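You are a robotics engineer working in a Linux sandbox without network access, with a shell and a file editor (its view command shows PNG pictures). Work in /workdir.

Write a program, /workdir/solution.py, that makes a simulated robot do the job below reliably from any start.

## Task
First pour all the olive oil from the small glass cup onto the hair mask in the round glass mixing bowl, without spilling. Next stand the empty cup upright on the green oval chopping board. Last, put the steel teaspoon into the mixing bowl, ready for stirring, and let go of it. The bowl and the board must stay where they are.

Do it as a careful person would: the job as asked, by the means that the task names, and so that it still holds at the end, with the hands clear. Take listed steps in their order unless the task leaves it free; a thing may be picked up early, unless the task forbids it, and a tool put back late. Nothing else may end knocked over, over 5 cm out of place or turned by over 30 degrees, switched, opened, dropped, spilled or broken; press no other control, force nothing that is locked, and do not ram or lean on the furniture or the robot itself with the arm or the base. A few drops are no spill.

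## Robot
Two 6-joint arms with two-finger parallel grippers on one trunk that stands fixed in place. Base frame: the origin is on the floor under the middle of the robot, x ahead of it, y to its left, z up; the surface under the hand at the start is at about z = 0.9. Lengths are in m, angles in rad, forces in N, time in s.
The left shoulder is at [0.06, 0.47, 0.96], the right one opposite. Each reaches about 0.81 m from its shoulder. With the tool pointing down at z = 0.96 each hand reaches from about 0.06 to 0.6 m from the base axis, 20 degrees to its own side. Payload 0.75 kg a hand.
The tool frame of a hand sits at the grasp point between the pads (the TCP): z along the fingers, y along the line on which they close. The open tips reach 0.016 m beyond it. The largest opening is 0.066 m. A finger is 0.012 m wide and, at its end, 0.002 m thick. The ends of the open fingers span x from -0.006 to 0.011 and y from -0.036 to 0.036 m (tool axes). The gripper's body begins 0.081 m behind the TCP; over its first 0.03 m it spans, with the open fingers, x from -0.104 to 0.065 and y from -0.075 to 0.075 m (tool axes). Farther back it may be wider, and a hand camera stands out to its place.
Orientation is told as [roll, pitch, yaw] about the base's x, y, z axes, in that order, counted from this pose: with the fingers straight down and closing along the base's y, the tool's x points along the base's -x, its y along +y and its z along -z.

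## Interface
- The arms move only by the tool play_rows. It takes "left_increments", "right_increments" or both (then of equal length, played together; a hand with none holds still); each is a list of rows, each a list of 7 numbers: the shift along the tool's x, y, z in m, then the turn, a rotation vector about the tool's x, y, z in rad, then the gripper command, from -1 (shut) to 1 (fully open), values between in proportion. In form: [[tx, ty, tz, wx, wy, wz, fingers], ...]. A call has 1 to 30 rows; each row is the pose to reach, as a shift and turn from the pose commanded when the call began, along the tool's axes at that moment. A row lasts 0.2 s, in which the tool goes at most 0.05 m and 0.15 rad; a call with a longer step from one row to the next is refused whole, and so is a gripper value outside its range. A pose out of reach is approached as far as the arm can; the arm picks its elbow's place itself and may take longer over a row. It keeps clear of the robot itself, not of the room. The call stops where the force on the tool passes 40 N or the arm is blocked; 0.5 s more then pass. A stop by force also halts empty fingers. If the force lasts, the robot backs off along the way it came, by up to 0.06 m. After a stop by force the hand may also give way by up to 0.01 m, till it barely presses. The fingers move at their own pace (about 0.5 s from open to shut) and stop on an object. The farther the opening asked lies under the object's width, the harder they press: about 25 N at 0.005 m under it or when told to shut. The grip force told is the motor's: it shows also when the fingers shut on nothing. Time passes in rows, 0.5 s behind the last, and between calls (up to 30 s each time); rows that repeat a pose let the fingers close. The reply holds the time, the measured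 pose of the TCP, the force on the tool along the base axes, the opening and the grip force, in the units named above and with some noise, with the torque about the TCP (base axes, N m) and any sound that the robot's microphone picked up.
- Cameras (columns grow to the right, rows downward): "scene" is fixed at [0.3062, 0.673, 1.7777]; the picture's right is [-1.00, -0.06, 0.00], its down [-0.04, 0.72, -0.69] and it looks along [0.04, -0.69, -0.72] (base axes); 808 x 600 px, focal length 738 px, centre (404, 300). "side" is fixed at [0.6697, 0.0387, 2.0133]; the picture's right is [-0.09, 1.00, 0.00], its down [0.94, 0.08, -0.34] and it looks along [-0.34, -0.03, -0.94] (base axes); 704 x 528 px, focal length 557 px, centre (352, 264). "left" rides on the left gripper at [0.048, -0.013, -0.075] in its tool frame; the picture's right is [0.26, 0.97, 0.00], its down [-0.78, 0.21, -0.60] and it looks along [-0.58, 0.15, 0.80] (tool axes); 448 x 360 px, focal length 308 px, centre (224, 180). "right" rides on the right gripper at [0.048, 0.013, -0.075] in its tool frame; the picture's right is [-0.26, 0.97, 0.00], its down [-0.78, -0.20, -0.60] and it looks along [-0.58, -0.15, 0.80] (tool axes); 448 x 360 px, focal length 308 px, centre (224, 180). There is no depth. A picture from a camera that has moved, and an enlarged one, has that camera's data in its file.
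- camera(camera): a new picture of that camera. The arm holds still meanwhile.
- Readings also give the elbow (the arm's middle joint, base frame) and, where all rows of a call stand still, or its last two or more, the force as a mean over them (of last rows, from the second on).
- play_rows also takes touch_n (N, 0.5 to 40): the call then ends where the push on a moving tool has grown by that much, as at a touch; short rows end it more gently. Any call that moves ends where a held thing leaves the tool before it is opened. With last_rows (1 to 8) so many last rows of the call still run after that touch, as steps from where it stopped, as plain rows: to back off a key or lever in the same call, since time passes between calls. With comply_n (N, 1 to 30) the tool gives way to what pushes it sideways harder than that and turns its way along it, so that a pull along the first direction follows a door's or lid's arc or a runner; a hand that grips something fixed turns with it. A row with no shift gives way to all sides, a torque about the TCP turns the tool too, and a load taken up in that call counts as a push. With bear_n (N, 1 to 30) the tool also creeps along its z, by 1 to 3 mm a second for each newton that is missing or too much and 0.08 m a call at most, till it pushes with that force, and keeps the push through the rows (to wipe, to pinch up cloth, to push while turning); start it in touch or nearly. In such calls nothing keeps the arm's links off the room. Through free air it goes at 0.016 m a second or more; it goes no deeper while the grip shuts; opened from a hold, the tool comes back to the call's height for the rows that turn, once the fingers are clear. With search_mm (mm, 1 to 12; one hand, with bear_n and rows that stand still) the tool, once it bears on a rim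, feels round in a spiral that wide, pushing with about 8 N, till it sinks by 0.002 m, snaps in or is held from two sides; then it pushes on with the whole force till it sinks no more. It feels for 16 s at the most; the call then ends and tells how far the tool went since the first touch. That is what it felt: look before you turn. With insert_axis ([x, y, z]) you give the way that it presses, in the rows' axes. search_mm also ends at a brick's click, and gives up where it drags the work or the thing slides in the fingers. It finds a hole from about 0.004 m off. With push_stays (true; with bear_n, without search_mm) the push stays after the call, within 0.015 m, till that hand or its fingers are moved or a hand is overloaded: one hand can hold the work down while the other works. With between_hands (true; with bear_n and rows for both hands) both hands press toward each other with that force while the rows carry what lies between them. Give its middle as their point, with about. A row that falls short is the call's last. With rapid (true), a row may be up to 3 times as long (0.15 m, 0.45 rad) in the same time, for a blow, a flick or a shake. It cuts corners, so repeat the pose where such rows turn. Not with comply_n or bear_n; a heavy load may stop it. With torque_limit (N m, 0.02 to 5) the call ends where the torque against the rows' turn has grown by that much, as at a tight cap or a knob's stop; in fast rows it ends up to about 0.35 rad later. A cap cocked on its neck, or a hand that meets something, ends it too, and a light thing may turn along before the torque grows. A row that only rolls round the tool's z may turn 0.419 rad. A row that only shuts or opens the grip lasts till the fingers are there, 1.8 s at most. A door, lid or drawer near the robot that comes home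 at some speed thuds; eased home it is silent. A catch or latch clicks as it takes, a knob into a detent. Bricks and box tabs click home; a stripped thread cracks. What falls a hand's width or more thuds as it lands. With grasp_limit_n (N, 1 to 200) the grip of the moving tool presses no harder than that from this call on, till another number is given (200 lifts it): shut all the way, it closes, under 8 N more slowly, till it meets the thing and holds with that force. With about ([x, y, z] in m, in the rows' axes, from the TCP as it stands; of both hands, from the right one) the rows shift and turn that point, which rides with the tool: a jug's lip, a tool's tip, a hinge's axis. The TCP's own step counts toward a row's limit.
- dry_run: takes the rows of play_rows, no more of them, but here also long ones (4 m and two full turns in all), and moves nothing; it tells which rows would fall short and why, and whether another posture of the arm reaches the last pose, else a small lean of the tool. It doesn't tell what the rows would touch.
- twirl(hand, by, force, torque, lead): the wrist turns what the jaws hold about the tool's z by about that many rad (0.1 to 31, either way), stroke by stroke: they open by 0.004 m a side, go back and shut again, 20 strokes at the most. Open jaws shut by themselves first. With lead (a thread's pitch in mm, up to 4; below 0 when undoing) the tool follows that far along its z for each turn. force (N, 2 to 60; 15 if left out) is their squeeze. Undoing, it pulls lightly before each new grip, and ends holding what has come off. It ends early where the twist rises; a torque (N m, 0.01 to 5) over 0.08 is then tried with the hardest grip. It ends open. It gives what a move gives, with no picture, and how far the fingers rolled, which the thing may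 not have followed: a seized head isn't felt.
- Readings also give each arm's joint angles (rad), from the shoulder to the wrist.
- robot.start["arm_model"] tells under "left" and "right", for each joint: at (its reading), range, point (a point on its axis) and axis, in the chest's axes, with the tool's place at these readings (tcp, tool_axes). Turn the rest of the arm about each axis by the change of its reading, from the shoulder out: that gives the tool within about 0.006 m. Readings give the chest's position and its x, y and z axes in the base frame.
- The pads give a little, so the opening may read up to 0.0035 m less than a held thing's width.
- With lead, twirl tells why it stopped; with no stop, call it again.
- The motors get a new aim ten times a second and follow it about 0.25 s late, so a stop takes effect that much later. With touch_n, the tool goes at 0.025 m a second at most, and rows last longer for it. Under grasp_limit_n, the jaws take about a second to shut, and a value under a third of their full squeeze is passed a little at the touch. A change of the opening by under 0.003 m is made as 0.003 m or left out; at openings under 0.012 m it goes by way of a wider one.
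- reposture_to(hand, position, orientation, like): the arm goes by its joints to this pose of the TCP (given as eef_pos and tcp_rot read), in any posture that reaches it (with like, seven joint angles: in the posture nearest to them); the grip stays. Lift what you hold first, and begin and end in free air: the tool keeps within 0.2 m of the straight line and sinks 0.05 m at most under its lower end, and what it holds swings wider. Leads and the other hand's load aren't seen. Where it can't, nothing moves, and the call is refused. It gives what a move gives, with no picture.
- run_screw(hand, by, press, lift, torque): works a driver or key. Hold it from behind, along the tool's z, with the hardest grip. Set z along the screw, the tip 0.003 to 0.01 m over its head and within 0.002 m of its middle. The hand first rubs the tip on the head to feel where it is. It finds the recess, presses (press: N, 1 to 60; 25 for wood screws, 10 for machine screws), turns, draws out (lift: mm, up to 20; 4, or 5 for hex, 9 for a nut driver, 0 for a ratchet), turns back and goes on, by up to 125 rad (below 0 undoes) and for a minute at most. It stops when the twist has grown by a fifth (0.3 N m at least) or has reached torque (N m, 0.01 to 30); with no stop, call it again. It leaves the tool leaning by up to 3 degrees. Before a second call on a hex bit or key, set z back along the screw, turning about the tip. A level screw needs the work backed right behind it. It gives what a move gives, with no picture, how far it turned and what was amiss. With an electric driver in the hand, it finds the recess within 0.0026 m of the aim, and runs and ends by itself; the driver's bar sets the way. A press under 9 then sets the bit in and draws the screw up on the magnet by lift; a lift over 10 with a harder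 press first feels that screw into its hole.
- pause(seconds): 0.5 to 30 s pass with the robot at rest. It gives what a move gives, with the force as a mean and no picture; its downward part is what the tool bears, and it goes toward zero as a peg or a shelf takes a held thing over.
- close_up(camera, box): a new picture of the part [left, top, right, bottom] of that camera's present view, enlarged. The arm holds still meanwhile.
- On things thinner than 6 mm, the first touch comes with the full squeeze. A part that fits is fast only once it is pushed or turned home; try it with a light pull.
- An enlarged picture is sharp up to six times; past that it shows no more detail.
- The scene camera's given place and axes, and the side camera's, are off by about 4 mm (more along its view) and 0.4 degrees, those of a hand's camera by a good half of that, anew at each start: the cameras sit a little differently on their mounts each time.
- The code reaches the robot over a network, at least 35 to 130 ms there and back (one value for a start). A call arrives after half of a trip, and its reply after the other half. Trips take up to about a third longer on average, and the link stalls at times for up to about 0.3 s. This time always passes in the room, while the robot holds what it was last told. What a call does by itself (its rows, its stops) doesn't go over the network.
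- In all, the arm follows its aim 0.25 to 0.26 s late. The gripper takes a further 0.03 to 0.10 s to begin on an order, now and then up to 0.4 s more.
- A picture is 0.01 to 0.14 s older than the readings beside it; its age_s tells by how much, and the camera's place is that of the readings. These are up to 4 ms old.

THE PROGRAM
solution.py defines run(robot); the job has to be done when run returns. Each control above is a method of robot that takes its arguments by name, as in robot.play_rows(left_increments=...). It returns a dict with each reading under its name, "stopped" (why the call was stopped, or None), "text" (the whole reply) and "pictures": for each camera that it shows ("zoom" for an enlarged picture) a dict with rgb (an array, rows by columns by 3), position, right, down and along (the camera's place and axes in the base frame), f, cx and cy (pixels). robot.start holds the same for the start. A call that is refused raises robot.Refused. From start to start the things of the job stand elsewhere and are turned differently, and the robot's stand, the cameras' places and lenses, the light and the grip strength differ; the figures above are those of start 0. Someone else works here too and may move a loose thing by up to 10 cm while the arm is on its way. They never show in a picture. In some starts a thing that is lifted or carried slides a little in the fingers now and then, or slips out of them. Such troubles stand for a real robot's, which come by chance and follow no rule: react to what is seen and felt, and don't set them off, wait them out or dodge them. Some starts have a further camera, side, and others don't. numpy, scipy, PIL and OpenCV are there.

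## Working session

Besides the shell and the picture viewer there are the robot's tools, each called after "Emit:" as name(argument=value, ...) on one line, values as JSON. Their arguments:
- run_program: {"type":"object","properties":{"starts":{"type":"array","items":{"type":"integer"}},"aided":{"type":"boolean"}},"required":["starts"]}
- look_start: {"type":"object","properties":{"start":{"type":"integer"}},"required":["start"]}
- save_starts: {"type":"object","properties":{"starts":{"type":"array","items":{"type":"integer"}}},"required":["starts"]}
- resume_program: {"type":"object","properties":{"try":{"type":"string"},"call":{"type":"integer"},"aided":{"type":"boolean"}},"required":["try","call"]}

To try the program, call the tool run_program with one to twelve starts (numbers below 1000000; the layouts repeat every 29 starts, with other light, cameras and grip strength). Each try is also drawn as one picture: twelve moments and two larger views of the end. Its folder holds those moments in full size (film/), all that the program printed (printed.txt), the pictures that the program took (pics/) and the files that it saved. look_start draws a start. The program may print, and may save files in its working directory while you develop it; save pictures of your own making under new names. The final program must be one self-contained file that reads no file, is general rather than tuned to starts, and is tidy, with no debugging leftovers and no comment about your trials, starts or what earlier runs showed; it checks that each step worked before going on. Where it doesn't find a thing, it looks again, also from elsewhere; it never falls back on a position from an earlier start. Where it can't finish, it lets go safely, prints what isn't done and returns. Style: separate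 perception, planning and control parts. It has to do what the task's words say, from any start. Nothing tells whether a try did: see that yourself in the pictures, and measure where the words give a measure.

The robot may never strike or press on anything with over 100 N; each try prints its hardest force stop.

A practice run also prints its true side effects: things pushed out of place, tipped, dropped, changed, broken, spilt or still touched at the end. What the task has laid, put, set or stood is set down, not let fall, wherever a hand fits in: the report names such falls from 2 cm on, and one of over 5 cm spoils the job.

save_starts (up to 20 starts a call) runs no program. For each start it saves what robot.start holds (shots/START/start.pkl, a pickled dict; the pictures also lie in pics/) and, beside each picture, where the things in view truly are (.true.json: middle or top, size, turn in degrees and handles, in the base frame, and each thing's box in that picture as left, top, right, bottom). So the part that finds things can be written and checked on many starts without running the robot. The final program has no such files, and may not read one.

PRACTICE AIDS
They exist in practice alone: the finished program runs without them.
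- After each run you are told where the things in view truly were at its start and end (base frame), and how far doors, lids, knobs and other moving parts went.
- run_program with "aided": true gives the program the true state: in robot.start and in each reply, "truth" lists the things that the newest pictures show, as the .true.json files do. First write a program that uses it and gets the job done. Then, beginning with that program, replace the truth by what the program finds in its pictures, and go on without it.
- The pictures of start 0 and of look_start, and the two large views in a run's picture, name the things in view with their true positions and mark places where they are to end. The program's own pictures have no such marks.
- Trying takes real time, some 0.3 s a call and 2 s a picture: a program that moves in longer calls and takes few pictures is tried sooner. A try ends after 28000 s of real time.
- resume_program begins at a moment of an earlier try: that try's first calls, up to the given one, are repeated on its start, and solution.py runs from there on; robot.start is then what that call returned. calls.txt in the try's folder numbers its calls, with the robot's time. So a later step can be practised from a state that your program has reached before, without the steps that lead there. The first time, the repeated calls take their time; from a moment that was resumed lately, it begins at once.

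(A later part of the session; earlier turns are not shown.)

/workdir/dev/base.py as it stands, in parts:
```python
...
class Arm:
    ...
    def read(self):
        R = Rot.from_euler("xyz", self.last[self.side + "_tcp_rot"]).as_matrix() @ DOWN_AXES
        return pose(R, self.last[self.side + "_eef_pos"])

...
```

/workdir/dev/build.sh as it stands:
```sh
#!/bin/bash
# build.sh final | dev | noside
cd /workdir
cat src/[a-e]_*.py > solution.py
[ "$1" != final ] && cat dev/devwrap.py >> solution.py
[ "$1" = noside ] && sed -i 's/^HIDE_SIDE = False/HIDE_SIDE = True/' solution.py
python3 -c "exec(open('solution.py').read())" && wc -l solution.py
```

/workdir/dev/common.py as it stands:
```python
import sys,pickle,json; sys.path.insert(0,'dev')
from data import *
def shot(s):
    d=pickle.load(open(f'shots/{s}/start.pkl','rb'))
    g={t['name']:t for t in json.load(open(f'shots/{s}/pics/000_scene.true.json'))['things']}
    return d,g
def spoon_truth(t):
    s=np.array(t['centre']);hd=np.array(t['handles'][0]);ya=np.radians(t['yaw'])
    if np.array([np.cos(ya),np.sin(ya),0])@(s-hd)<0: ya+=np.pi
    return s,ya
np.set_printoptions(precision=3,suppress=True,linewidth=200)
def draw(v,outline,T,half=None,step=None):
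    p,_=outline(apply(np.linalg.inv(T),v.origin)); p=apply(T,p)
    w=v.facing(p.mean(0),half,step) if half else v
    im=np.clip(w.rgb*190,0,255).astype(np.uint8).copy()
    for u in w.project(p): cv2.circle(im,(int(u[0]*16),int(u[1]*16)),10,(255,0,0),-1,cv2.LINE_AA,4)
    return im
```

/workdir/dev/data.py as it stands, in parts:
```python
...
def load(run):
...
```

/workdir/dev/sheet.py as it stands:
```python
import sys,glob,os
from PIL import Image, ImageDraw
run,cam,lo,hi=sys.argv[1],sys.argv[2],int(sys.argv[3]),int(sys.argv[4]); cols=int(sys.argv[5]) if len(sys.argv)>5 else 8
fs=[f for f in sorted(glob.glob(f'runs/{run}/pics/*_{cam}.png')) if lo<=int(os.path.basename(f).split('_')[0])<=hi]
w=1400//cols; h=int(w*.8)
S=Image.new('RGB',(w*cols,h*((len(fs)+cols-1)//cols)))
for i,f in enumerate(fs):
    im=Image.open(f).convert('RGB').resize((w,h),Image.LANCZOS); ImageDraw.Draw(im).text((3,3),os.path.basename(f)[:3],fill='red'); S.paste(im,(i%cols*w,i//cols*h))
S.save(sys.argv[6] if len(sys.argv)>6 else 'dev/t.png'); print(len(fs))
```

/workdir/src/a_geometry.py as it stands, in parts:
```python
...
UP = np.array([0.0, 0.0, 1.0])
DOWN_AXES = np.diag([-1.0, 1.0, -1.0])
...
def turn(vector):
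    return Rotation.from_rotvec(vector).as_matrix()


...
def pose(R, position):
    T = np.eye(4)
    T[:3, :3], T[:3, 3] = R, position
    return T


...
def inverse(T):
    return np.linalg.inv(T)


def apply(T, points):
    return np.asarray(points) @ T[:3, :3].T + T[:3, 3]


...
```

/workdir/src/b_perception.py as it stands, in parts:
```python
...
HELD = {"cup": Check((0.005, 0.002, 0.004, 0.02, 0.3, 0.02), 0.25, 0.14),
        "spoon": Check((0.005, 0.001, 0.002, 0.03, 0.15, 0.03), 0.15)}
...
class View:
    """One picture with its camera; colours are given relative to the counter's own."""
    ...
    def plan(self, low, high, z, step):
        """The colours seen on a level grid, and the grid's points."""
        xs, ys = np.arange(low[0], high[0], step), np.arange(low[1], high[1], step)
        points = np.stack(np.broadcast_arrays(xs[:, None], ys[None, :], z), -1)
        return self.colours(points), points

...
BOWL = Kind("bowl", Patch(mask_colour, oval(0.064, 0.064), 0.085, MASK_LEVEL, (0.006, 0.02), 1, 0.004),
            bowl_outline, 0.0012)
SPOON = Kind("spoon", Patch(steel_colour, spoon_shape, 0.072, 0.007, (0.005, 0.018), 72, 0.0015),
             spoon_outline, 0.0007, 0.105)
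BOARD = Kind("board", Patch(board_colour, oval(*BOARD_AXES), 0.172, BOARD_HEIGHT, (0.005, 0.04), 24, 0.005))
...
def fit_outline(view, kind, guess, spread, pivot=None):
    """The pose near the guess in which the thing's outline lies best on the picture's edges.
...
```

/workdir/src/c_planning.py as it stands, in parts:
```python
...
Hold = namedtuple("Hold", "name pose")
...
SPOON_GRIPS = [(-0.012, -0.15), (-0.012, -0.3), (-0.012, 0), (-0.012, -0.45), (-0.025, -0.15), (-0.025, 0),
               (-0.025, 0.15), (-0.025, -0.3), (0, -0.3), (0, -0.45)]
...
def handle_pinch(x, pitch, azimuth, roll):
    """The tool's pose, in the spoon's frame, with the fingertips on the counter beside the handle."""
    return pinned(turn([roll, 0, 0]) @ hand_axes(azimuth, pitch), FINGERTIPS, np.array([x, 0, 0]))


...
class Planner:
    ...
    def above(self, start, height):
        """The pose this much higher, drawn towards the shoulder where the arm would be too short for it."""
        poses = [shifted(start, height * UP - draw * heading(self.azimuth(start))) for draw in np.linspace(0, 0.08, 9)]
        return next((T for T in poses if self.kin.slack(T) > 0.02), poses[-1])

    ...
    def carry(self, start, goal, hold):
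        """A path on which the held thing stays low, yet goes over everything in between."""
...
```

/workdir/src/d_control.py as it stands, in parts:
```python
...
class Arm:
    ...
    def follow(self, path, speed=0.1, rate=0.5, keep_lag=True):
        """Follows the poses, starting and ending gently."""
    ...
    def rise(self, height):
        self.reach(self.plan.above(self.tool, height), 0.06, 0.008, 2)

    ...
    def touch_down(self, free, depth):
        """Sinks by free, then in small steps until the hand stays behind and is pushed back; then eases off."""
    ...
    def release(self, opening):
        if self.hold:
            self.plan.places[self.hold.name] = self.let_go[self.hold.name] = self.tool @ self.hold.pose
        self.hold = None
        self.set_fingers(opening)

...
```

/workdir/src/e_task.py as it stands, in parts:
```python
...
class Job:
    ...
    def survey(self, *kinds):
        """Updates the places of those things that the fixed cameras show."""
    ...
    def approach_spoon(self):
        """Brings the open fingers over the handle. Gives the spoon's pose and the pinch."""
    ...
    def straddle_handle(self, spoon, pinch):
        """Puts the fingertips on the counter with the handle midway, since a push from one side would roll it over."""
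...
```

```bash
cd /workdir && python dev/rep.py 041_start255 78 129 | cut -c1-230; cat > dev/t_255.py <<'E'
import sys, json
for f in 'a_geometry b_perception c_planning'.split(): exec(open(f'src/{f}.py').read())
exec(open('dev/common.py').read())
from PIL import Image
L=pickle.load(open('runs/041_start255/log.pkl','rb'))
def tool(r,side): return pose(Rotation.from_euler('xyz',r[side+'_tcp_rot']).as_matrix()@DOWN_AXES,r[side+'_eef_pos'])
e=L[0]; p=e['pictures']['right']
C=pose(np.array([p['right'],p['down'],p['along']]).T,p['position']); M=inverse(tool(e,'right'))@C
for k in ['132','169','220','258','263','364','370','481','536','541']:
    p=json.load(open(f'runs/040_start255/pics/{k}_right.json')); p['rgb']=np.array(Image.open(f'runs/040_start255/pics/{k}_right.png').convert('RGB'))
    v=View(p); T=pose(v.axes,v.origin)@inverse(M)
    out=[]
    for g in SPOON_GRIPS[:2]:
        f=fit_outline(v,SPOON,T@inverse(handle_pinch(*g,np.pi,0)),HELD['spoon'].spread,T)
        out.append('%.3f %.2f'%(f.score,f.seen))
    print(k,out)
E
python dev/t_255.py
```

```text
78 ut_spoon>take_spoon>approach_spoon  t122 [456 -329 991] lag[-1 0 -4] w31.9 Fz7 | [450 -312 907] tilt 0 z[900 914]
79 on>take_spoon>approach_spoon>reach  t124 [455 -329 945] lag[-2 0 -3] w31.9 Fz7 | [450 -312 907] tilt 0 z[900 914]
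80 >take_spoon>approach_spoon>recheck right {spoon 0.19 0.70 [451 -317 899] d[-1 -2 -1] r[0 0 0]}
81 on>take_spoon>approach_spoon>reach  t126 [452 -331 930] lag[-1 0 -5] w31.9 Fz7 | [450 -312 907] tilt 0 z[900 914]
82 t_spoon>take_spoon>straddle_handle right
83 ake_spoon>straddle_handle>sidestep  t127 [451 -331 928] lag[-2 0 -3] w31.9 Fz6 | [450 -312 907] tilt 0 z[900 914]
84 e_spoon>straddle_handle>touch_down  t128 [451 -331 928] lag[-1 0 -3] w31.9 Fz6 | [450 -312 907] tilt 0 z[900 914]
85 e_spoon>straddle_handle>touch_down  t129 [450 -331 925] lag[-1 0 -4] w31.9 Fz6 | [450 -312 907] tilt 0 z[900 914]
86 e_spoon>straddle_handle>touch_down  t130 [451 -331 922] lag[-2 0 -5] w31.9 Fz6 | [450 -312 907] tilt 0 z[900 914]
87 e_spoon>straddle_handle>touch_down  t131 [451 -331 918] lag[-2 0 -4] w31.9 Fz7 | [450 -312 907] tilt 0 z[900 914]
88 e_spoon>straddle_handle>touch_down  t132 [451 -331 916] lag[-2 0 -6] w32.3 Fz12 | [450 -312 907] tilt 0 z[900 914]
89 e_spoon>straddle_handle>touch_down  t133 [451 -331 916] lag[-2 0 -9] w33.2 Fz19 | [450 -312 907] tilt 0 z[900 914]
90 e_spoon>straddle_handle>touch_down  t134 [451 -331 916] lag[-2 0 -4] w32.5 Fz8 | [450 -312 907] tilt 0 z[900 914]
91 e_spoon>straddle_handle>touch_down  t135 [449 -331 916] lag[0 0 1] w31.9 Fz-2 | [450 -312 907] tilt 0 z[900 914]
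92 t_spoon>take_spoon>straddle_handle right
93 ake_spoon>straddle_handle>sidestep  t136 [449 -332 917] lag[1 0 0] w31.9 Fz-3 | [450 -312 907] tilt 0 z[900 914]
94 ake_spoon>straddle_handle>sidestep  t136 [450 -332 916] lag[2 0 1] w31.9 Fz-2 | [450 -312 907] tilt 0 z[900 914]
95 ake_spoon>straddle_handle>sidestep  t137 [451 -331 916] lag[2 0 1] w31.9 Fz-3 | [450 -312 907] tilt 0 z[900 914]
96 e_spoon>straddle_handle>touch_down  t138 [452 -331 916] lag[2 0 1] w31.9 Fz-2 | [450 -312 907] tilt 0 z[900 914]
97 e_spoon>straddle_handle>touch_down  t139 [452 -331 916] lag[1 0 -3] w32.1 Fz4 | [450 -312 907] tilt 0 z[900 914]
98 e_spoon>straddle_handle>touch_down  t140 [452 -331 916] lag[1 0 -6] w33.2 Fz10 | [450 -312 907] tilt 0 z[900 914]
99 e_spoon>straddle_handle>touch_down  t141 [453 -331 916] lag[0 0 -9] w34.0 Fz20 | [450 -312 907] tilt 0 z[900 914]
100 e_spoon>straddle_handle>touch_down  t142 [453 -331 916] lag[1 0 -4] w33.6 Fz9 | [450 -312 907] tilt 0 z[900 914]
101 e_spoon>straddle_handle>touch_down  t142 [452 -331 916] lag[1 0 0] w32.5 Fz1 | [450 -312 907] tilt 0 z[900 914]
102 t_spoon>take_spoon>straddle_handle right
103 ake_spoon>straddle_handle>sidestep  t143 [452 -331 916] lag[0 0 0] w32.5 Fz2 | [450 -312 907] tilt 0 z[900 914]
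104 ake_spoon>straddle_handle>sidestep  t144 [452 -331 916] lag[-1 0 0] w32.3 Fz2 | [450 -312 907] tilt 0 z[900 914]
105 ake_spoon>straddle_handle>sidestep  t145 [452 -331 916] lag[-2 0 0] w32.1 Fz5 | [450 -312 907] tilt 0 z[900 914]
106 ake_spoon>straddle_handle>sidestep  t146 [452 -331 916] lag[-3 0 0] w31.9 Fz8 | [450 -312 907] tilt 0 z[900 914]
107 e_spoon>straddle_handle>touch_down  t146 [452 -331 916] lag[-3 0 0] w31.9 Fz10 | [450 -312 907] tilt 0 z[900 914]
108 e_spoon>straddle_handle>touch_down  t148 [452 -331 916] lag[-3 0 -3] w31.9 Fz12 | [450 -312 907] tilt 0 z[900 914]
109 e_spoon>straddle_handle>touch_down  t148 [451 -331 916] lag[-3 0 2] w31.3 Fz0 | [450 -312 907] tilt 0 z[900 914]
110 t_spoon>take_spoon>straddle_handle right
111 spoon>take_spoon>grasp>set_fingers  t150 [450 -332 916] lag[-2 0 2] w6.1 Fz1 | [449 -312 907] tilt 1 z[900 915]
112 put_spoon>take_spoon>rise>reach  t152 [446 -332 942] lag[3 0 16] w6.1 Fz-10 | [445 -312 933] tilt 3 z[925 942]
113 put_spoon>take_spoon>rise>reach  t153 [450 -331 956] lag[3 0 16] w6.1 Fz-10 | [449 -312 948] tilt 1 z[940 955]
114 put_spoon>take_spoon>check_hold right {spoon 0.35 0.35 [450 -316 938] d[1 1 -3] r[-4 -1  0]}
115 put_spoon>lean_spoon>carry 
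116 put_spoon>lean_spoon>carry  t163 [339 -9 1117] lag[-2 -5 20] w5.9 Fz10 | [335 -10 1100] tilt 50 z[1041 1159]
117 put_spoon>lean_spoon>bowl_shift scene
118 put_spoon>lean_spoon>bowl_shift side {bowl 0.19 0.97 [350 6 969] d[-1 0 0] r[0 0 0]} {bowl 0.19 0.96 [350 5 970] d[-1 -1 0] r[0 0 2]} {bowl 0.19 0.96 [350 6 969] d[-1 1 -1] r[ 0  0 -1]} {bowl 0.18 0.72 [343 6 971] d[0 0 0] r[ 
119 put_spoon>lean_spoon>check_hold right {spoon 0.30 0.43 [342 -1 1094] d[3 7 2] r[ 4 -3  2]} {spoon 0.27 0.40 [339 -6 1092] d[0 2 0] r[ 7 -5  2]} {spoon 0.21 0.57 [343 -3 1092] d[0 -1 0] r[-1 -1 -1]} {spoon 0.21 0.52 [348 2 1078
120 put_spoon>lean_spoon>reach  t172 [352 16 1036] lag[2 0 2] w5.9 Fz1 | [348 15 1019] tilt 47 z[963 1075]
121 put_spoon>lean_spoon>reach  t173 [356 20 1016] lag[2 1 5] w5.9 Fz-7 | [351 19 999] tilt 45 z[944 1053]
122 put_spoon>lean_spoon>reach  t175 [364 33 983] lag[1 -1 1] w5.7 Fz5 | [361 34 967] tilt 49 z[910 1024]
123 put_spoon>lean_spoon>reach  t176 [363 32 978] lag[0 -1 2] w5.7 Fz4 | [360 33 962] tilt 48 z[905 1019]
124 oon>lean_spoon>release>set_fingers  t178 [363 31 977] lag[0 0 3] w23.5 Fz3 | [363 37 947] tilt 38 z[898 995]
125 put_spoon>lean_spoon>rise>reach  t180 [363 31 1036] lag[0 0 14] w23.5 Fz-9 | [363 37 947] tilt 38 z[898 995]
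126 put_spoon>lean_spoon>rise>reach  t181 [364 32 1045] lag[-1 -1 15] w23.5 Fz-10 | [363 37 947] tilt 38 z[898 995]
127 put_spoon>spoon_in_bowl>travel  t183 [307 -58 1105] lag[-3 -6 16] w65.9 Fz8 | [363 37 947] tilt 38 z[898 995]
128 put_spoon>spoon_in_bowl right {bowl 0.28 0.69 [341 -1 975] d[0 0 1] r[-1  0 -1]}
129 put_spoon>travel  t188 [304 -470 1158] lag[-4 0 2] w65.9 Fz9 | [363 37 947] tilt 38 z[898 995]
132 ['0.348 0.35', '0.342 0.34']
169 ['0.330 0.39', '0.332 0.39']
220 ['0.238 0.45', '0.265 0.38']
258 ['0.322 0.42', '0.352 0.35']
263 ['0.244 0.32', '0.218 0.35']
364 ['0.355 0.35', '0.357 0.35']
370 ['0.202 0.32', '0.231 0.36']
481 ['0.285 0.36', '0.275 0.39']
536 ['0.308 0.35', '0.305 0.36']
541 ['0.296 0.38', '0.291 0.38']
```

```bash
cd /workdir && cat > solution.py <<'E'
def run(robot):
    s = robot.start
    print([l for l in s["text"].split("\n") if not l.startswith("left") and not l.startswith("chest")])
    print(s["stopped"], [t for t in s.get("truth", []) or [] if t["name"] == "teaspoon"])
    r = robot.camera(camera="right")
    print([t for t in r.get("truth", []) or [] if t["name"] == "teaspoon"])
E
```

```text
(no output)
```

Emit:
resume_program(try="040_start255", call=111, aided=true)

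```text
start 255: the program ran to its end; ended at 157 s after 1 calls; force stops 0; side effects: teaspoon was dropped, not set down; teaspoon was let fall 9 cm into its place; picture: runs/042_start255/film.png
truly, at the start (base frame, m): small glass cup middle [0.511, 0.069, 0.925], turned 2.0 degrees; glass mixing bowl middle [0.344, 0.006, 0.936], turned -11.0 degrees; green chopping board top [0.485, 0.29, 0.905], turned 0.0 degrees; teaspoon middle [0.45, -0.312, 0.907], turned 94.0 degrees; probe thermometer middle [0.525, -0.59, 0.907], turned -90.0 degrees; oval chopping board middle [0.47, 0.288, 0.902], turned 0.0 degrees; piece of avocado middle [0.571, 0.566, 0.917], turned -150.0 degrees; inner ring knob middle [0.621, -0.394, 0.958], turned to 0.0 degrees (shut 0.0, open 150.0); piece of avocado middle [0.565, 0.613, 0.915], turned -70.0 degrees; side plate middle [0.6, 0.59, 0.91], turned -90.0 degrees; piece of avocado middle [0.605, 0.595, 0.917], turned -15.0 degrees; piece of avocado middle [0.622, 0.555, 0.917], turned 60.0 degrees; outer ring knob middle [0.591, -0.692, 0.958], turned to 0.0 degrees (shut 0.0, open 150.0); piece of avocado middle [0.614, 0.633, 0.919], turned 140.0 degrees; piece of avocado middle [0.646, 0.585, 0.917], turned -80.0 degrees
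truly, at the end (base frame, m): small glass cup middle [0.49, 0.276, 0.93], turned 17.0 degrees; glass mixing bowl middle [0.344, 0.006, 0.936], turned -11.0 degrees; green chopping board top [0.485, 0.29, 0.905], turned 0.0 degrees; teaspoon middle [0.457, -0.289, 0.907], turned 128.0 degrees; blender jug middle [0.661, -0.167, 1.011], turned -15.0 degrees; inner ring knob middle [0.621, -0.394, 0.958], turned to 0.0 degrees (shut 0.0, open 150.0); oval chopping board middle [0.47, 0.288, 0.902], turned 0.0 degrees; probe thermometer middle [0.525, -0.59, 0.907], turned -90.0 degrees; piece of avocado middle [0.571, 0.566, 0.917], turned -150.0 degrees; piece of avocado middle [0.565, 0.613, 0.915], turned -70.0 degrees; side plate middle [0.6, 0.59, 0.91], turned -90.0 degrees; piece of avocado middle [0.605, 0.595, 0.917], turned -15.0 degrees; piece of avocado middle [0.622, 0.555, 0.917], turned 60.0 degrees; piece of avocado middle [0.614, 0.633, 0.919], turned 140.0 degrees; piece of avocado middle [0.646, 0.585, 0.917], turned -80.0 degrees
truly, parts that move: inner ring knob turns from 0 (shut) to 150 (open) degrees: 0 at the start, 0 to 0 on the way, 0 at the end; outer ring knob turns from 0 (shut) to 150 (open) degrees: 0 at the start, 0 to 0 on the way, 0 at the end; blender speed dial turns from 0 (shut) to 100 (open) degrees: 0 at the start, 0 to 0 on the way, 0 at the end; blender drive coupling turns from 0 (shut) to 360 (open) degrees: -0 at the start, -0 to -0 on the way, -0 at the end
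['t: 157.1', 'right_eef_pos: [0.4137, -0.225, 1.046]', 'right_tcp_rot: [0.011, 0.033, -0.656]', 'right_contact_force: [-0.5, -1.3, -1.2]', 'right_torque: [0.13, -0.1, -0.02]', 'right_grip_width: 0.0', 'right_gripper_force: 16.5', 'right_joint angles: [0.588, 0.244, 0.0, 1.297, 0.037, 1.6, 1.246]', 'right_elbow: [0.169, -0.3969, 1.237]', "right joints allow a turn about the tool's z of: [1.745, -4.189]", 'stopped in row 16 (right hand): the held thing left the tool; the commanded pose is now the measured one']
stopped in row 16 (right hand): the held thing left the tool; the commanded pose is now the measured one [{'name': 'teaspoon', 'centre': [0.457, -0.289, 0.907], 'size': [0.14, 0.029, 0.014], 'yaw': 128.0, 'tilt': 0, 'foot_top_z': [0.9, 0.914], 'handles': [[0.469, -0.304, 0.907]]}]
[{'name': 'teaspoon', 'centre': [0.457, -0.289, 0.907], 'size': [0.14, 0.029, 0.014], 'yaw': 128.0, 'tilt': 0, 'foot_top_z': [0.9, 0.914], 'handles': [[0.469, -0.304, 0.907]]}]
```

```bash
cd /workdir && dev/build.sh final && cmp solution.py dev/final_040.py && echo same; for d in runs/033_* runs/036_* runs/038_* runs/040_*; do echo -n "$(basename $d):$(wc -l < $d/calls.txt) "; done; echo; python dev/sheet.py 040_start259 right 0 999 8 dev/t.png; cat src/a_geometry.py | head -60
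```

```text
1231 solution.py
same
033_start200:122 033_start201:109 033_start202:104 033_start203:112 033_start204:117 033_start205:119 033_start206:105 033_start207:108 033_start208:110 033_start209:104 036_start210:115 036_start211:321 036_start212:398 036_start213:126 036_start214:116 036_start215:118 036_start216:115 036_start217:113 036_start218:122 036_start219:103 038_start220:108 038_start221:117 038_start222:128 038_start223:122 038_start224:104 038_start225:109 038_start226:142 038_start227:155 038_start228:227 038_start229:129 040_start250:135 040_start251:138 040_start252:116 040_start253:118 040_start254:110 040_start255:505 040_start256:124 040_start257:163 040_start258:100 040_start259:176 
21
"""Pour the oil from the cup into the bowl, stand the cup on the board, put the teaspoon into the bowl.

The fixed cameras tell roughly where things are. The arms' readings are too inexact to act on that,
so each hand then finds its target with its own camera and looks again from close by.
The left hand takes the cup by its rim; the right hand takes the spoon by its handle.
"""
from collections import namedtuple
from itertools import product

import cv2
import numpy as np
from scipy.spatial.transform import Rotation

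# ======================================================================================
# Geometry. A pose is a 4 x 4 matrix; a thing's origin is the middle of its foot.
# ======================================================================================

UP = np.array([0.0, 0.0, 1.0])
DOWN_AXES = np.diag([-1.0, 1.0, -1.0])

TABLE_Z = 0.9
CUP_HEIGHT, CUP_RIM, CUP_FOOT, CUP_FLARE = 0.051, 0.0381, 0.026, 0.11
BOWL_HEIGHT, BOWL_RIM, BOWL_INSIDE, BOWL_FLOOR = 0.071, 0.0818, 0.072, 0.005
MASK_LEVEL, MASK_RADIUS = 0.035, 0.0655
BOARD_HEIGHT, BOARD_AXES = 0.005, (0.1715, 0.124)
# The spoon's edge as it lies on the counter, from the handle's end to the tip.
SPOON_X = [-0.070, -0.067, -0.058, -0.040, -0.020, 0.0, 0.018, 0.024, 0.028, 0.035, 0.045, 0.055, 0.064, 0.070]
SPOON_Y = [0.0015, 0.004, 0.0045, 0.004, 0.0033, 0.0026, 0.0021, 0.003, 0.009, 0.0132, 0.0145, 0.013, 0.009, 0.002]
SPOON_Z = [0.0025, 0.002, 0.0012, 0.003, 0.0068, 0.0105, 0.013, 0.012, 0.011, 0.0105, 0.0105, 0.0105, 0.0105, 0.0105]


def unit(v):
    return np.asarray(v, float) / np.linalg.norm(v)


def heading(angle):
    return np.array([np.cos(angle), np.sin(angle), 0.0])


def bearing(v):
    return np.arctan2(v[1], v[0])


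def turn(vector):
    return Rotation.from_rotvec(vector).as_matrix()


def turn_vector(R):
    return Rotation.from_matrix(R).as_rotvec()


def pose(R, position):
    T = np.eye(4)
    T[:3, :3], T[:3, 3] = R, position
    return T


def pinned(R, point, place):
    """The pose with the axes R that puts its own point at the place."""
    return pose(R, place - R @ point)
```

View /workdir/dev/t.png

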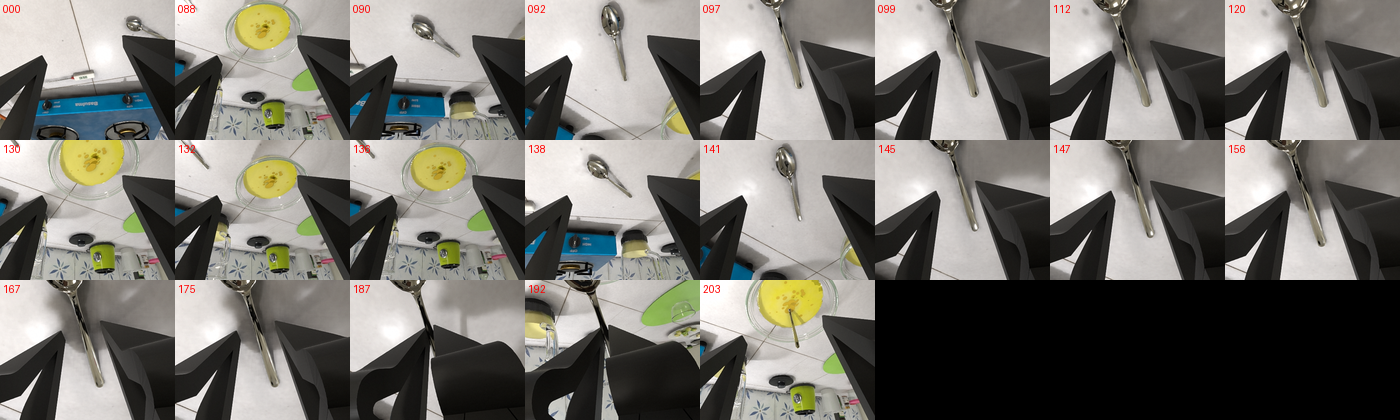

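```bash
cd /workdir && cat > dev/grip_test.py <<'E'
import numpy as np
from scipy.spatial.transform import Rotation
LIMIT = None
def run(robot):
    def show(tag, r):
        t = [t for t in r.get("truth", []) or [] if t["name"] == "teaspoon"]
        print(tag, "t%.1f w%.1f f%.1f" % (r["t"], r["right_grip_width"] * 1000, r["right_gripper_force"]), r["right_eef_pos"], r["stopped"] or "",
              t and (t[0]["centre"], t[0]["tilt"], t[0]["foot_top_z"]))
        return r
    r = show("start", robot.start)
    R = Rotation.from_euler("xyz", r["right_tcp_rot"]).as_matrix() @ np.diag([-1., 1, -1])
    kw = {"grasp_limit_n": LIMIT} if LIMIT else {}
    show("shut", robot.play_rows(right_increments=[[0] * 6 + [-1]] * 5, **kw))
    up = R.T @ [0, 0, 0.055]
    s = np.linspace(0, 1, 8)[1:]
    show("rise", robot.play_rows(right_increments=[[*(up * k * k * (3 - 2 * k)).tolist(), 0, 0, 0, -1] for k in s]))
    robot.camera(camera="right")
    for i in range(10):
        r = show("hold", robot.play_rows(right_increments=[[0] * 6 + [-1]] * 7))
        if r["right_grip_width"] < 0.003: break
    robot.camera(camera="right")
E
cp dev/grip_test.py solution.py
```

```text
(no output)
```

Emit:
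resume_program(try="040_start255", call=106, aided=true)

```text
start 255: the program ran to its end; ended at 171 s after 14 calls; force stops 0; side effects: teaspoon is still touched; picture: runs/043_start255/film.png
truly, at the start (base frame, m): small glass cup middle [0.511, 0.069, 0.925], turned 2.0 degrees; glass mixing bowl middle [0.344, 0.006, 0.936], turned -11.0 degrees; green chopping board top [0.485, 0.29, 0.905], turned 0.0 degrees; teaspoon middle [0.45, -0.312, 0.907], turned 94.0 degrees; probe thermometer middle [0.525, -0.59, 0.907], turned -90.0 degrees; oval chopping board middle [0.47, 0.288, 0.902], turned 0.0 degrees; piece of avocado middle [0.571, 0.566, 0.917], turned -150.0 degrees; inner ring knob middle [0.621, -0.394, 0.958], turned to 0.0 degrees (shut 0.0, open 150.0); piece of avocado middle [0.565, 0.613, 0.915], turned -70.0 degrees; side plate middle [0.6, 0.59, 0.91], turned -90.0 degrees; piece of avocado middle [0.605, 0.595, 0.917], turned -15.0 degrees; piece of avocado middle [0.622, 0.555, 0.917], turned 60.0 degrees; outer ring knob middle [0.591, -0.692, 0.958], turned to 0.0 degrees (shut 0.0, open 150.0); piece of avocado middle [0.614, 0.633, 0.919], turned 140.0 degrees; piece of avocado middle [0.646, 0.585, 0.917], turned -80.0 degrees
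truly, at the end (base frame, m): small glass cup middle [0.49, 0.276, 0.93], turned 17.0 degrees; glass mixing bowl middle [0.344, 0.006, 0.936], turned -11.0 degrees; green chopping board top [0.485, 0.29, 0.905], turned 0.0 degrees; teaspoon middle [0.451, -0.311, 0.954], turned 94.0 degrees; inner ring knob middle [0.621, -0.394, 0.958], turned to 0.0 degrees (shut 0.0, open 150.0); probe thermometer middle [0.525, -0.59, 0.907], turned -90.0 degrees; blender jug middle [0.661, -0.167, 1.011], turned -15.0 degrees; oval chopping board middle [0.47, 0.288, 0.902], turned 0.0 degrees; piece of avocado middle [0.571, 0.566, 0.917], turned -150.0 degrees; outer ring knob middle [0.591, -0.692, 0.958], turned to 0.0 degrees (shut 0.0, open 150.0); piece of avocado middle [0.565, 0.613, 0.915], turned -70.0 degrees; gas stove middle [0.771, -0.572, 0.964], turned -96.0 degrees; side plate middle [0.6, 0.59, 0.91], turned -90.0 degrees; piece of avocado middle [0.605, 0.595, 0.917], turned -15.0 degrees; piece of avocado middle [0.622, 0.555, 0.917], turned 60.0 degrees; piece of avocado middle [0.614, 0.633, 0.919], turned 140.0 degrees
truly, parts that move: inner ring knob turns from 0 (shut) to 150 (open) degrees: 0 at the start, 0 to 0 on the way, 0 at the end; outer ring knob turns from 0 (shut) to 150 (open) degrees: 0 at the start, 0 to 0 on the way, 0 at the end; blender speed dial turns from 0 (shut) to 100 (open) degrees: 0 at the start, 0 to 0 on the way, 0 at the end; blender drive coupling turns from 0 (shut) to 360 (open) degrees: -0 at the start, -0 to -0 on the way, -0 at the end
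start t147.4 w31.9 f0.1 [0.4511, -0.3322, 0.9166]  ([0.45, -0.312, 0.907], 0, [0.9, 0.914])
shut t149.2 w6.1 f20.8 [0.451, -0.3322, 0.9175]  ([0.45, -0.312, 0.908], 2, [0.9, 0.915])
rise t151.2 w6.1 f21.3 [0.4505, -0.3319, 0.9585]  ([0.449, -0.311, 0.949], 3, [0.94, 0.957])
hold t153.3 w6.1 f21.4 [0.451, -0.3319, 0.9595]  ([0.449, -0.311, 0.95], 3, [0.942, 0.958])
hold t155.3 w6.1 f21.0 [0.4514, -0.332, 0.9603]  ([0.45, -0.311, 0.951], 3, [0.942, 0.959])
hold t157.2 w6.1 f21.2 [0.4516, -0.3319, 0.9613]  ([0.45, -0.311, 0.951], 3, [0.943, 0.96])
hold t159.2 w6.1 f21.0 [0.4518, -0.332, 0.9618]  ([0.45, -0.311, 0.952], 3, [0.944, 0.96])
hold t161.2 w6.1 f21.0 [0.4519, -0.332, 0.9623]  ([0.45, -0.311, 0.952], 3, [0.944, 0.961])
hold t163.2 w6.1 f20.8 [0.452, -0.3318, 0.9629]  ([0.45, -0.311, 0.953], 3, [0.945, 0.961])
hold t165.2 w6.1 f21.4 [0.4521, -0.3319, 0.9633]  ([0.451, -0.311, 0.953], 3, [0.945, 0.962])
hold t167.2 w6.1 f21.1 [0.4522, -0.3317, 0.9636]  ([0.451, -0.311, 0.954], 3, [0.946, 0.962])
hold t169.2 w6.1 f21.7 [0.4522, -0.3317, 0.9639]  ([0.451, -0.311, 0.954], 3, [0.946, 0.962])
hold t171.2 w6.1 f21.1 [0.4521, -0.3317, 0.9644]  ([0.451, -0.311, 0.954], 3, [0.946, 0.963])
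```

```bash
cd /workdir && python - <<'E'
import pickle, numpy as np
L=pickle.load(open('runs/041_start255/log.pkl','rb'))
rows=np.array(L[115]['kw']['right_increments']); print(rows.shape); print(np.round(rows[[0,4,8,12,16,20,29]],3))
open('solution.py','w').write('''import numpy as np
from scipy.spatial.transform import Rotation
ROWS = np.array(%r)
def T(r):
    M = np.eye(4); M[:3,:3] = Rotation.from_rotvec(r[3:6]).as_matrix(); M[:3,3] = r[:3]; return M
def run(robot):
    at = np.eye(4)
    for i in range(0, 30, 3):
        D = [np.linalg.inv(at) @ T(r) for r in ROWS[i:i+3]]; at = at @ D[-1]
        r = robot.play_rows(right_increments=[[*d[:3,3].tolist(), *Rotation.from_matrix(d[:3,:3]).as_rotvec().tolist(), -1] for d in D])
        t = [t for t in r.get("truth", []) or [] if t["name"] == "teaspoon"]
        print(i, "t%%.1f w%%.1f f%%.1f" %% (r["t"], r["right_grip_width"] * 1000, r["right_gripper_force"]), r["right_eef_pos"], r["stopped"] or "", t and (t[0]["centre"], t[0]["tilt"], t[0]["foot_top_z"]))
        if r["stopped"]: break
''' % rows.tolist())
E
```

```text
(30, 7)
[[ 1.000e-03 -0.000e+00  0.000e+00  1.000e-03 -0.000e+00 -5.000e-03
  -1.000e+00]
 [ 1.500e-02 -4.000e-03  2.000e-03  1.600e-02 -3.000e-03 -1.130e-01
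  -1.000e+00]
 [ 4.600e-02 -1.200e-02 -8.000e-03  4.700e-02 -1.700e-02 -3.390e-01
  -1.000e+00]
 [ 9.300e-02 -2.100e-02 -4.300e-02  7.900e-02 -5.400e-02 -6.510e-01
  -1.000e+00]
 [ 1.470e-01 -3.300e-02 -8.500e-02  8.700e-02 -1.200e-01 -1.017e+00
  -1.000e+00]
 [ 2.030e-01 -4.500e-02 -1.190e-01  4.600e-02 -2.020e-01 -1.403e+00
  -1.000e+00]
 [ 3.010e-01 -7.100e-02 -1.210e-01 -2.610e-01 -3.290e-01 -2.152e+00
  -1.000e+00]]
```

Emit:
resume_program(try="040_start255", call=110, aided=true)

```text
start 255: the program ran to its end; ended at 165 s after 10 calls; force stops 0; side effects: none; picture: runs/044_start255/film.png
truly, at the start (base frame, m): small glass cup middle [0.511, 0.069, 0.925], turned 2.0 degrees; glass mixing bowl middle [0.344, 0.006, 0.936], turned -11.0 degrees; green chopping board top [0.485, 0.29, 0.905], turned 0.0 degrees; teaspoon middle [0.45, -0.312, 0.907], turned 94.0 degrees; probe thermometer middle [0.525, -0.59, 0.907], turned -90.0 degrees; oval chopping board middle [0.47, 0.288, 0.902], turned 0.0 degrees; piece of avocado middle [0.571, 0.566, 0.917], turned -150.0 degrees; inner ring knob middle [0.621, -0.394, 0.958], turned to 0.0 degrees (shut 0.0, open 150.0); piece of avocado middle [0.565, 0.613, 0.915], turned -70.0 degrees; side plate middle [0.6, 0.59, 0.91], turned -90.0 degrees; piece of avocado middle [0.605, 0.595, 0.917], turned -15.0 degrees; piece of avocado middle [0.622, 0.555, 0.917], turned 60.0 degrees; outer ring knob middle [0.591, -0.692, 0.958], turned to 0.0 degrees (shut 0.0, open 150.0); piece of avocado middle [0.614, 0.633, 0.919], turned 140.0 degrees; piece of avocado middle [0.646, 0.585, 0.917], turned -80.0 degrees
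truly, at the end (base frame, m): small glass cup middle [0.49, 0.276, 0.93], turned 17.0 degrees; glass mixing bowl middle [0.344, 0.006, 0.936], turned -11.0 degrees; green chopping board top [0.485, 0.29, 0.905], turned 0.0 degrees; teaspoon middle [0.45, -0.321, 0.907], turned 95.0 degrees; oval chopping board middle [0.47, 0.288, 0.902], turned 0.0 degrees; blender jug middle [0.661, -0.167, 1.011], turned -15.0 degrees; piece of avocado middle [0.571, 0.566, 0.917], turned -150.0 degrees; piece of avocado middle [0.565, 0.613, 0.915], turned -70.0 degrees; side plate middle [0.6, 0.59, 0.91], turned -90.0 degrees; piece of avocado middle [0.605, 0.595, 0.917], turned -15.0 degrees; piece of avocado middle [0.622, 0.555, 0.917], turned 60.0 degrees; piece of avocado middle [0.614, 0.633, 0.919], turned 140.0 degrees; piece of avocado middle [0.646, 0.585, 0.917], turned -80.0 degrees
truly, parts that move: inner ring knob turns from 0 (shut) to 150 (open) degrees: 0 at the start, 0 to 0 on the way, 0 at the end; outer ring knob turns from 0 (shut) to 150 (open) degrees: 0 at the start, 0 to 0 on the way, 0 at the end
0 t154.2 w0.0 f16.5 [0.4483, -0.3287, 0.9482]  ([0.45, -0.321, 0.907], 5, [0.899, 0.915])
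3 t155.4 w0.0 f16.2 [0.4429, -0.3128, 0.9507]  ([0.45, -0.321, 0.907], 5, [0.899, 0.915])
6 t156.6 w0.0 f15.9 [0.435, -0.2911, 0.9676]  ([0.45, -0.321, 0.907], 5, [0.899, 0.915])
9 t157.8 w0.0 f16.6 [0.4259, -0.2616, 1.0022]  ([0.45, -0.321, 0.907], 5, [0.899, 0.915])
12 t158.9 w0.0 f16.7 [0.414, -0.2278, 1.0407]  ([0.45, -0.321, 0.907], 5, [0.899, 0.915])
15 t160.1 w0.0 f16.1 [0.4024, -0.1925, 1.0773]  ([0.45, -0.321, 0.907], 5, [0.899, 0.915])
18 t161.3 w0.0 f16.0 [0.39, -0.1559, 1.1086]  ([0.45, -0.321, 0.907], 5, [0.899, 0.915])
21 t162.5 w0.0 f16.8 [0.3759, -0.1219, 1.1229]  ([0.45, -0.321, 0.907], 5, [0.899, 0.915])
24 t163.7 w0.0 f17.0 [0.3685, -0.0847, 1.1143]  ([0.45, -0.321, 0.907], 5, [0.899, 0.915])
27 t164.9 w0.0 f15.9 [0.3596, -0.0571, 1.1095]  ([0.45, -0.321, 0.907], 5, [0.899, 0.915])
```

```bash
cd /workdir && cat > dev/grip_cycles.py <<'E'


VARIANTS = [("full", 200, -0.012), ("8N", 8, -0.012), ("neck", 200, 0.006), ("4N", 4, -0.012)]
CYCLES = 4
def run(robot):
    job = Job(robot); arm = job.right
    job.survey(BOWL, BOARD, SPOON)
    def truth():
        t = [t for t in arm.reply.get("truth", []) or [] if t["name"] == "teaspoon"]
        return t and (np.round(1000 * apply(inverse(arm.tool), t[0]["centre"])).astype(int).tolist(), t[0]["tilt"])
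    for cycle in range(CYCLES):
        for name, limit, x in VARIANTS:
            SPOON_GRIPS[:] = [(x, -0.15), (x, -0.3), (x, 0), (x, -0.45)]
            out = name
            try:
                spoon, pinch = job.approach_spoon()
                job.straddle_handle(spoon, pinch)
                arm.reply = robot.play_rows(right_increments=[[0] * 6 + [-1]] * 8, grasp_limit_n=limit)
                arm.opening = 0
                arm.hold, arm.pickup = Hold("spoon", inverse(pinch.pose)), arm.tool
                out += " w%.1f f%.0f" % (arm.width * 1000, arm.reply["right_gripper_force"])
                arm.rise(0.04)
                A = arm.tool
                out += " | w%.1f %s" % (arm.width * 1000, truth())
                for sign in (1, -1):
                    B = pose(turn(0.6 * sign * UP) @ A[:3, :3], A[:3, 3] + [-0.04, 0.06 * sign, 0.01])
                    arm.follow([B, A], 0.08)
                    out += " | w%.1f %s" % (arm.width * 1000, truth())
                arm.carry(arm.plan.above(arm.pickup, 0.04))
                arm.touch_down(0.016, 0.1)
            except Trouble as e:
                out += " TROUBLE " + str(e)[:40]
            arm.reply = robot.play_rows(right_increments=[[0] * 6 + [2 * 0.032 / 0.066 - 1]] * 4, grasp_limit_n=200)
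            arm.release(0.032); arm.rise(0.07)
            print(out)
E
cat src/[a-e]_*.py dev/grip_cycles.py > solution.py
```

```text
(no output)
```

Emit:
resume_program(try="040_start255", call=73, aided=true)

```text
start 255: the program ran to its end; ended at 1077 s after 730 calls; force stops 0; side effects: none; picture: runs/045_start255/film.png
truly, at the start (base frame, m): small glass cup middle [0.511, 0.069, 0.925], turned 2.0 degrees; glass mixing bowl middle [0.344, 0.006, 0.936], turned -11.0 degrees; green chopping board top [0.485, 0.29, 0.905], turned 0.0 degrees; teaspoon middle [0.45, -0.312, 0.907], turned 94.0 degrees; probe thermometer middle [0.525, -0.59, 0.907], turned -90.0 degrees; oval chopping board middle [0.47, 0.288, 0.902], turned 0.0 degrees; piece of avocado middle [0.571, 0.566, 0.917], turned -150.0 degrees; inner ring knob middle [0.621, -0.394, 0.958], turned to 0.0 degrees (shut 0.0, open 150.0); piece of avocado middle [0.565, 0.613, 0.915], turned -70.0 degrees; side plate middle [0.6, 0.59, 0.91], turned -90.0 degrees; piece of avocado middle [0.605, 0.595, 0.917], turned -15.0 degrees; piece of avocado middle [0.622, 0.555, 0.917], turned 60.0 degrees; outer ring knob middle [0.591, -0.692, 0.958], turned to 0.0 degrees (shut 0.0, open 150.0); piece of avocado middle [0.614, 0.633, 0.919], turned 140.0 degrees; piece of avocado middle [0.646, 0.585, 0.917], turned -80.0 degrees
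truly, at the end (base frame, m): small glass cup middle [0.49, 0.276, 0.93], turned 17.0 degrees; glass mixing bowl middle [0.344, 0.006, 0.936], turned -11.0 degrees; green chopping board top [0.485, 0.29, 0.905], turned 0.0 degrees; teaspoon middle [0.451, -0.313, 0.907], turned 120.0 degrees; inner ring knob middle [0.621, -0.394, 0.958], turned to 0.0 degrees (shut 0.0, open 150.0); probe thermometer middle [0.525, -0.59, 0.907], turned -90.0 degrees; blender jug middle [0.661, -0.167, 1.011], turned -15.0 degrees; oval chopping board middle [0.47, 0.288, 0.902], turned 0.0 degrees; piece of avocado middle [0.571, 0.566, 0.917], turned -150.0 degrees; outer ring knob middle [0.591, -0.692, 0.958], turned to 0.0 degrees (shut 0.0, open 150.0); gas stove middle [0.771, -0.572, 0.964], turned -96.0 degrees; piece of avocado middle [0.565, 0.613, 0.915], turned -70.0 degrees; side plate middle [0.6, 0.59, 0.91], turned -90.0 degrees; piece of avocado middle [0.605, 0.595, 0.917], turned -15.0 degrees; piece of avocado middle [0.622, 0.555, 0.917], turned 60.0 degrees; piece of avocado middle [0.614, 0.633, 0.919], turned 140.0 degrees
truly, parts that move: inner ring knob turns from 0 (shut) to 150 (open) degrees: 0 at the start, 0 to 0 on the way, 0 at the end; outer ring knob turns from 0 (shut) to 150 (open) degrees: 0 at the start, 0 to 0 on the way, 0 at the end; blender speed dial turns from 0 (shut) to 100 (open) degrees: 0 at the start, 0 to 0 on the way, 0 at the end; blender drive coupling turns from 0 (shut) to 360 (open) degrees: -0 at the start, -0 to -0 on the way, -0 at the end
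full w6.1 f21 | w6.1 ([19, 1, 12], 2) | w6.1 ([18, 1, 12], 2) | w6.1 ([18, 1, 12], 2)
8N w6.3 f12 | w6.3 ([20, 1, 11], 0) | w6.3 ([19, 1, 12], 1) | w6.3 ([20, 1, 12], 1)
neck w5.0 f21 | w5.0 ([3, 1, 9], 1) TROUBLE the spoon slipped out of the fingers
4N w6.3 f18 | w6.3 ([20, 1, 13], 4) | w6.1 ([20, 1, 14], 5) | w6.1 ([19, 1, 14], 5)
full w6.3 f21 | w6.3 ([23, 1, 12], 4) | w6.3 ([23, 1, 12], 3) | w6.3 ([23, 1, 12], 3)
8N w6.5 f6 | w6.5 ([21, 2, 12], 1) | w6.5 ([21, 1, 12], 1) | w6.5 ([20, 1, 14], 5)
neck w5.3 f21 | w5.3 ([6, 0, 10], 0) | w5.3 ([5, 1, 9], 1) | w5.3 ([6, 1, 10], 1)
4N w6.1 f17 TROUBLE the spoon slipped out of the fingers
full w6.1 f21 | w6.1 ([20, 1, 12], 6) | w6.1 ([19, 1, 12], 4) | w5.9 ([17, 1, 14], 7)
8N w6.1 f16 | w6.1 ([18, 1, 12], 3) TROUBLE the spoon slipped out of the fingers
neck w4.8 f21 TROUBLE the spoon slipped out of the fingers
4N w6.3 f17 | w6.3 ([20, 2, 13], 1) | w6.3 ([20, 1, 13], 1) | w6.3 ([20, 1, 13], 0)
full w5.7 f21 | w5.7 ([14, 1, 11], 4) | w5.7 ([13, 1, 11], 3) | w5.7 ([13, 1, 12], 2)
8N w6.1 f9 | w6.1 ([14, 1, 14], 5) | w6.1 ([14, 1, 14], 4) | w6.1 ([15, 1, 14], 4)
neck w4.6 f21 | w4.6 ([-1, 1, 9], 5) | w4.6 ([0, 1, 9], 6) | w4.6 ([-1, 1, 10], 5)
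4N w6.7 f3 | w6.7 ([15, 2, 25], 31) | w6.7 ([12, 1, 27], 40) | w6.7 ([14, 1, 25], 34)
```

```bash
cd /workdir && dev/build.sh final && cmp solution.py dev/final_040.py && echo same; ls runs/040_start250/film; cat > dev/ends.py <<'E'
import sys, glob, os
from PIL import Image, ImageDraw
runs = sorted(glob.glob(f'runs/{sys.argv[1]}_start*'))
S = Image.new('RGB', (1600, 400 * ((len(runs) + 3) // 4)))
for i, d in enumerate(runs):
    im = Image.open(sorted(glob.glob(d + '/film/*'))[-1]).convert('RGB').resize((400, 300), Image.LANCZOS)
    S.paste(im, (i % 4 * 400, i // 4 * 400))
    for k, cam in enumerate(('left', 'right')):
        S.paste(Image.open(sorted(glob.glob(f'{d}/pics/*_{cam}.png'))[-1]).convert('RGB').crop((74, 0, 374, 200)).resize((150, 100), Image.LANCZOS), (i % 4 * 400 + 150 * k, i // 4 * 400 + 300))
    ImageDraw.Draw(S).text((i % 4 * 400 + 310, i // 4 * 400 + 340), d[-3:], fill='white')
    print(d[-3:], 'left pics', len(glob.glob(d + '/pics/*_left.png')), 'right pics', len(glob.glob(d + '/pics/*_right.png')))
S.save('dev/t.png')
E
python dev/ends.py 040
```

```text
1231 solution.py
same
00_0s.png
01_16s.png
02_35s.png
03_46s.png
04_67s.png
05_81s.png
06_99s.png
07_112s.png
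08_127s.png
09_150s.png
10_166s.png
11_191s.png
250 left pics 10 right pics 12
251 left pics 10 right pics 16
252 left pics 10 right pics 11
253 left pics 10 right pics 11
254 left pics 10 right pics 10
255 left pics 10 right pics 71
256 left pics 10 right pics 12
257 left pics 10 right pics 19
258 left pics 10 right pics 10
259 left pics 10 right pics 21
```

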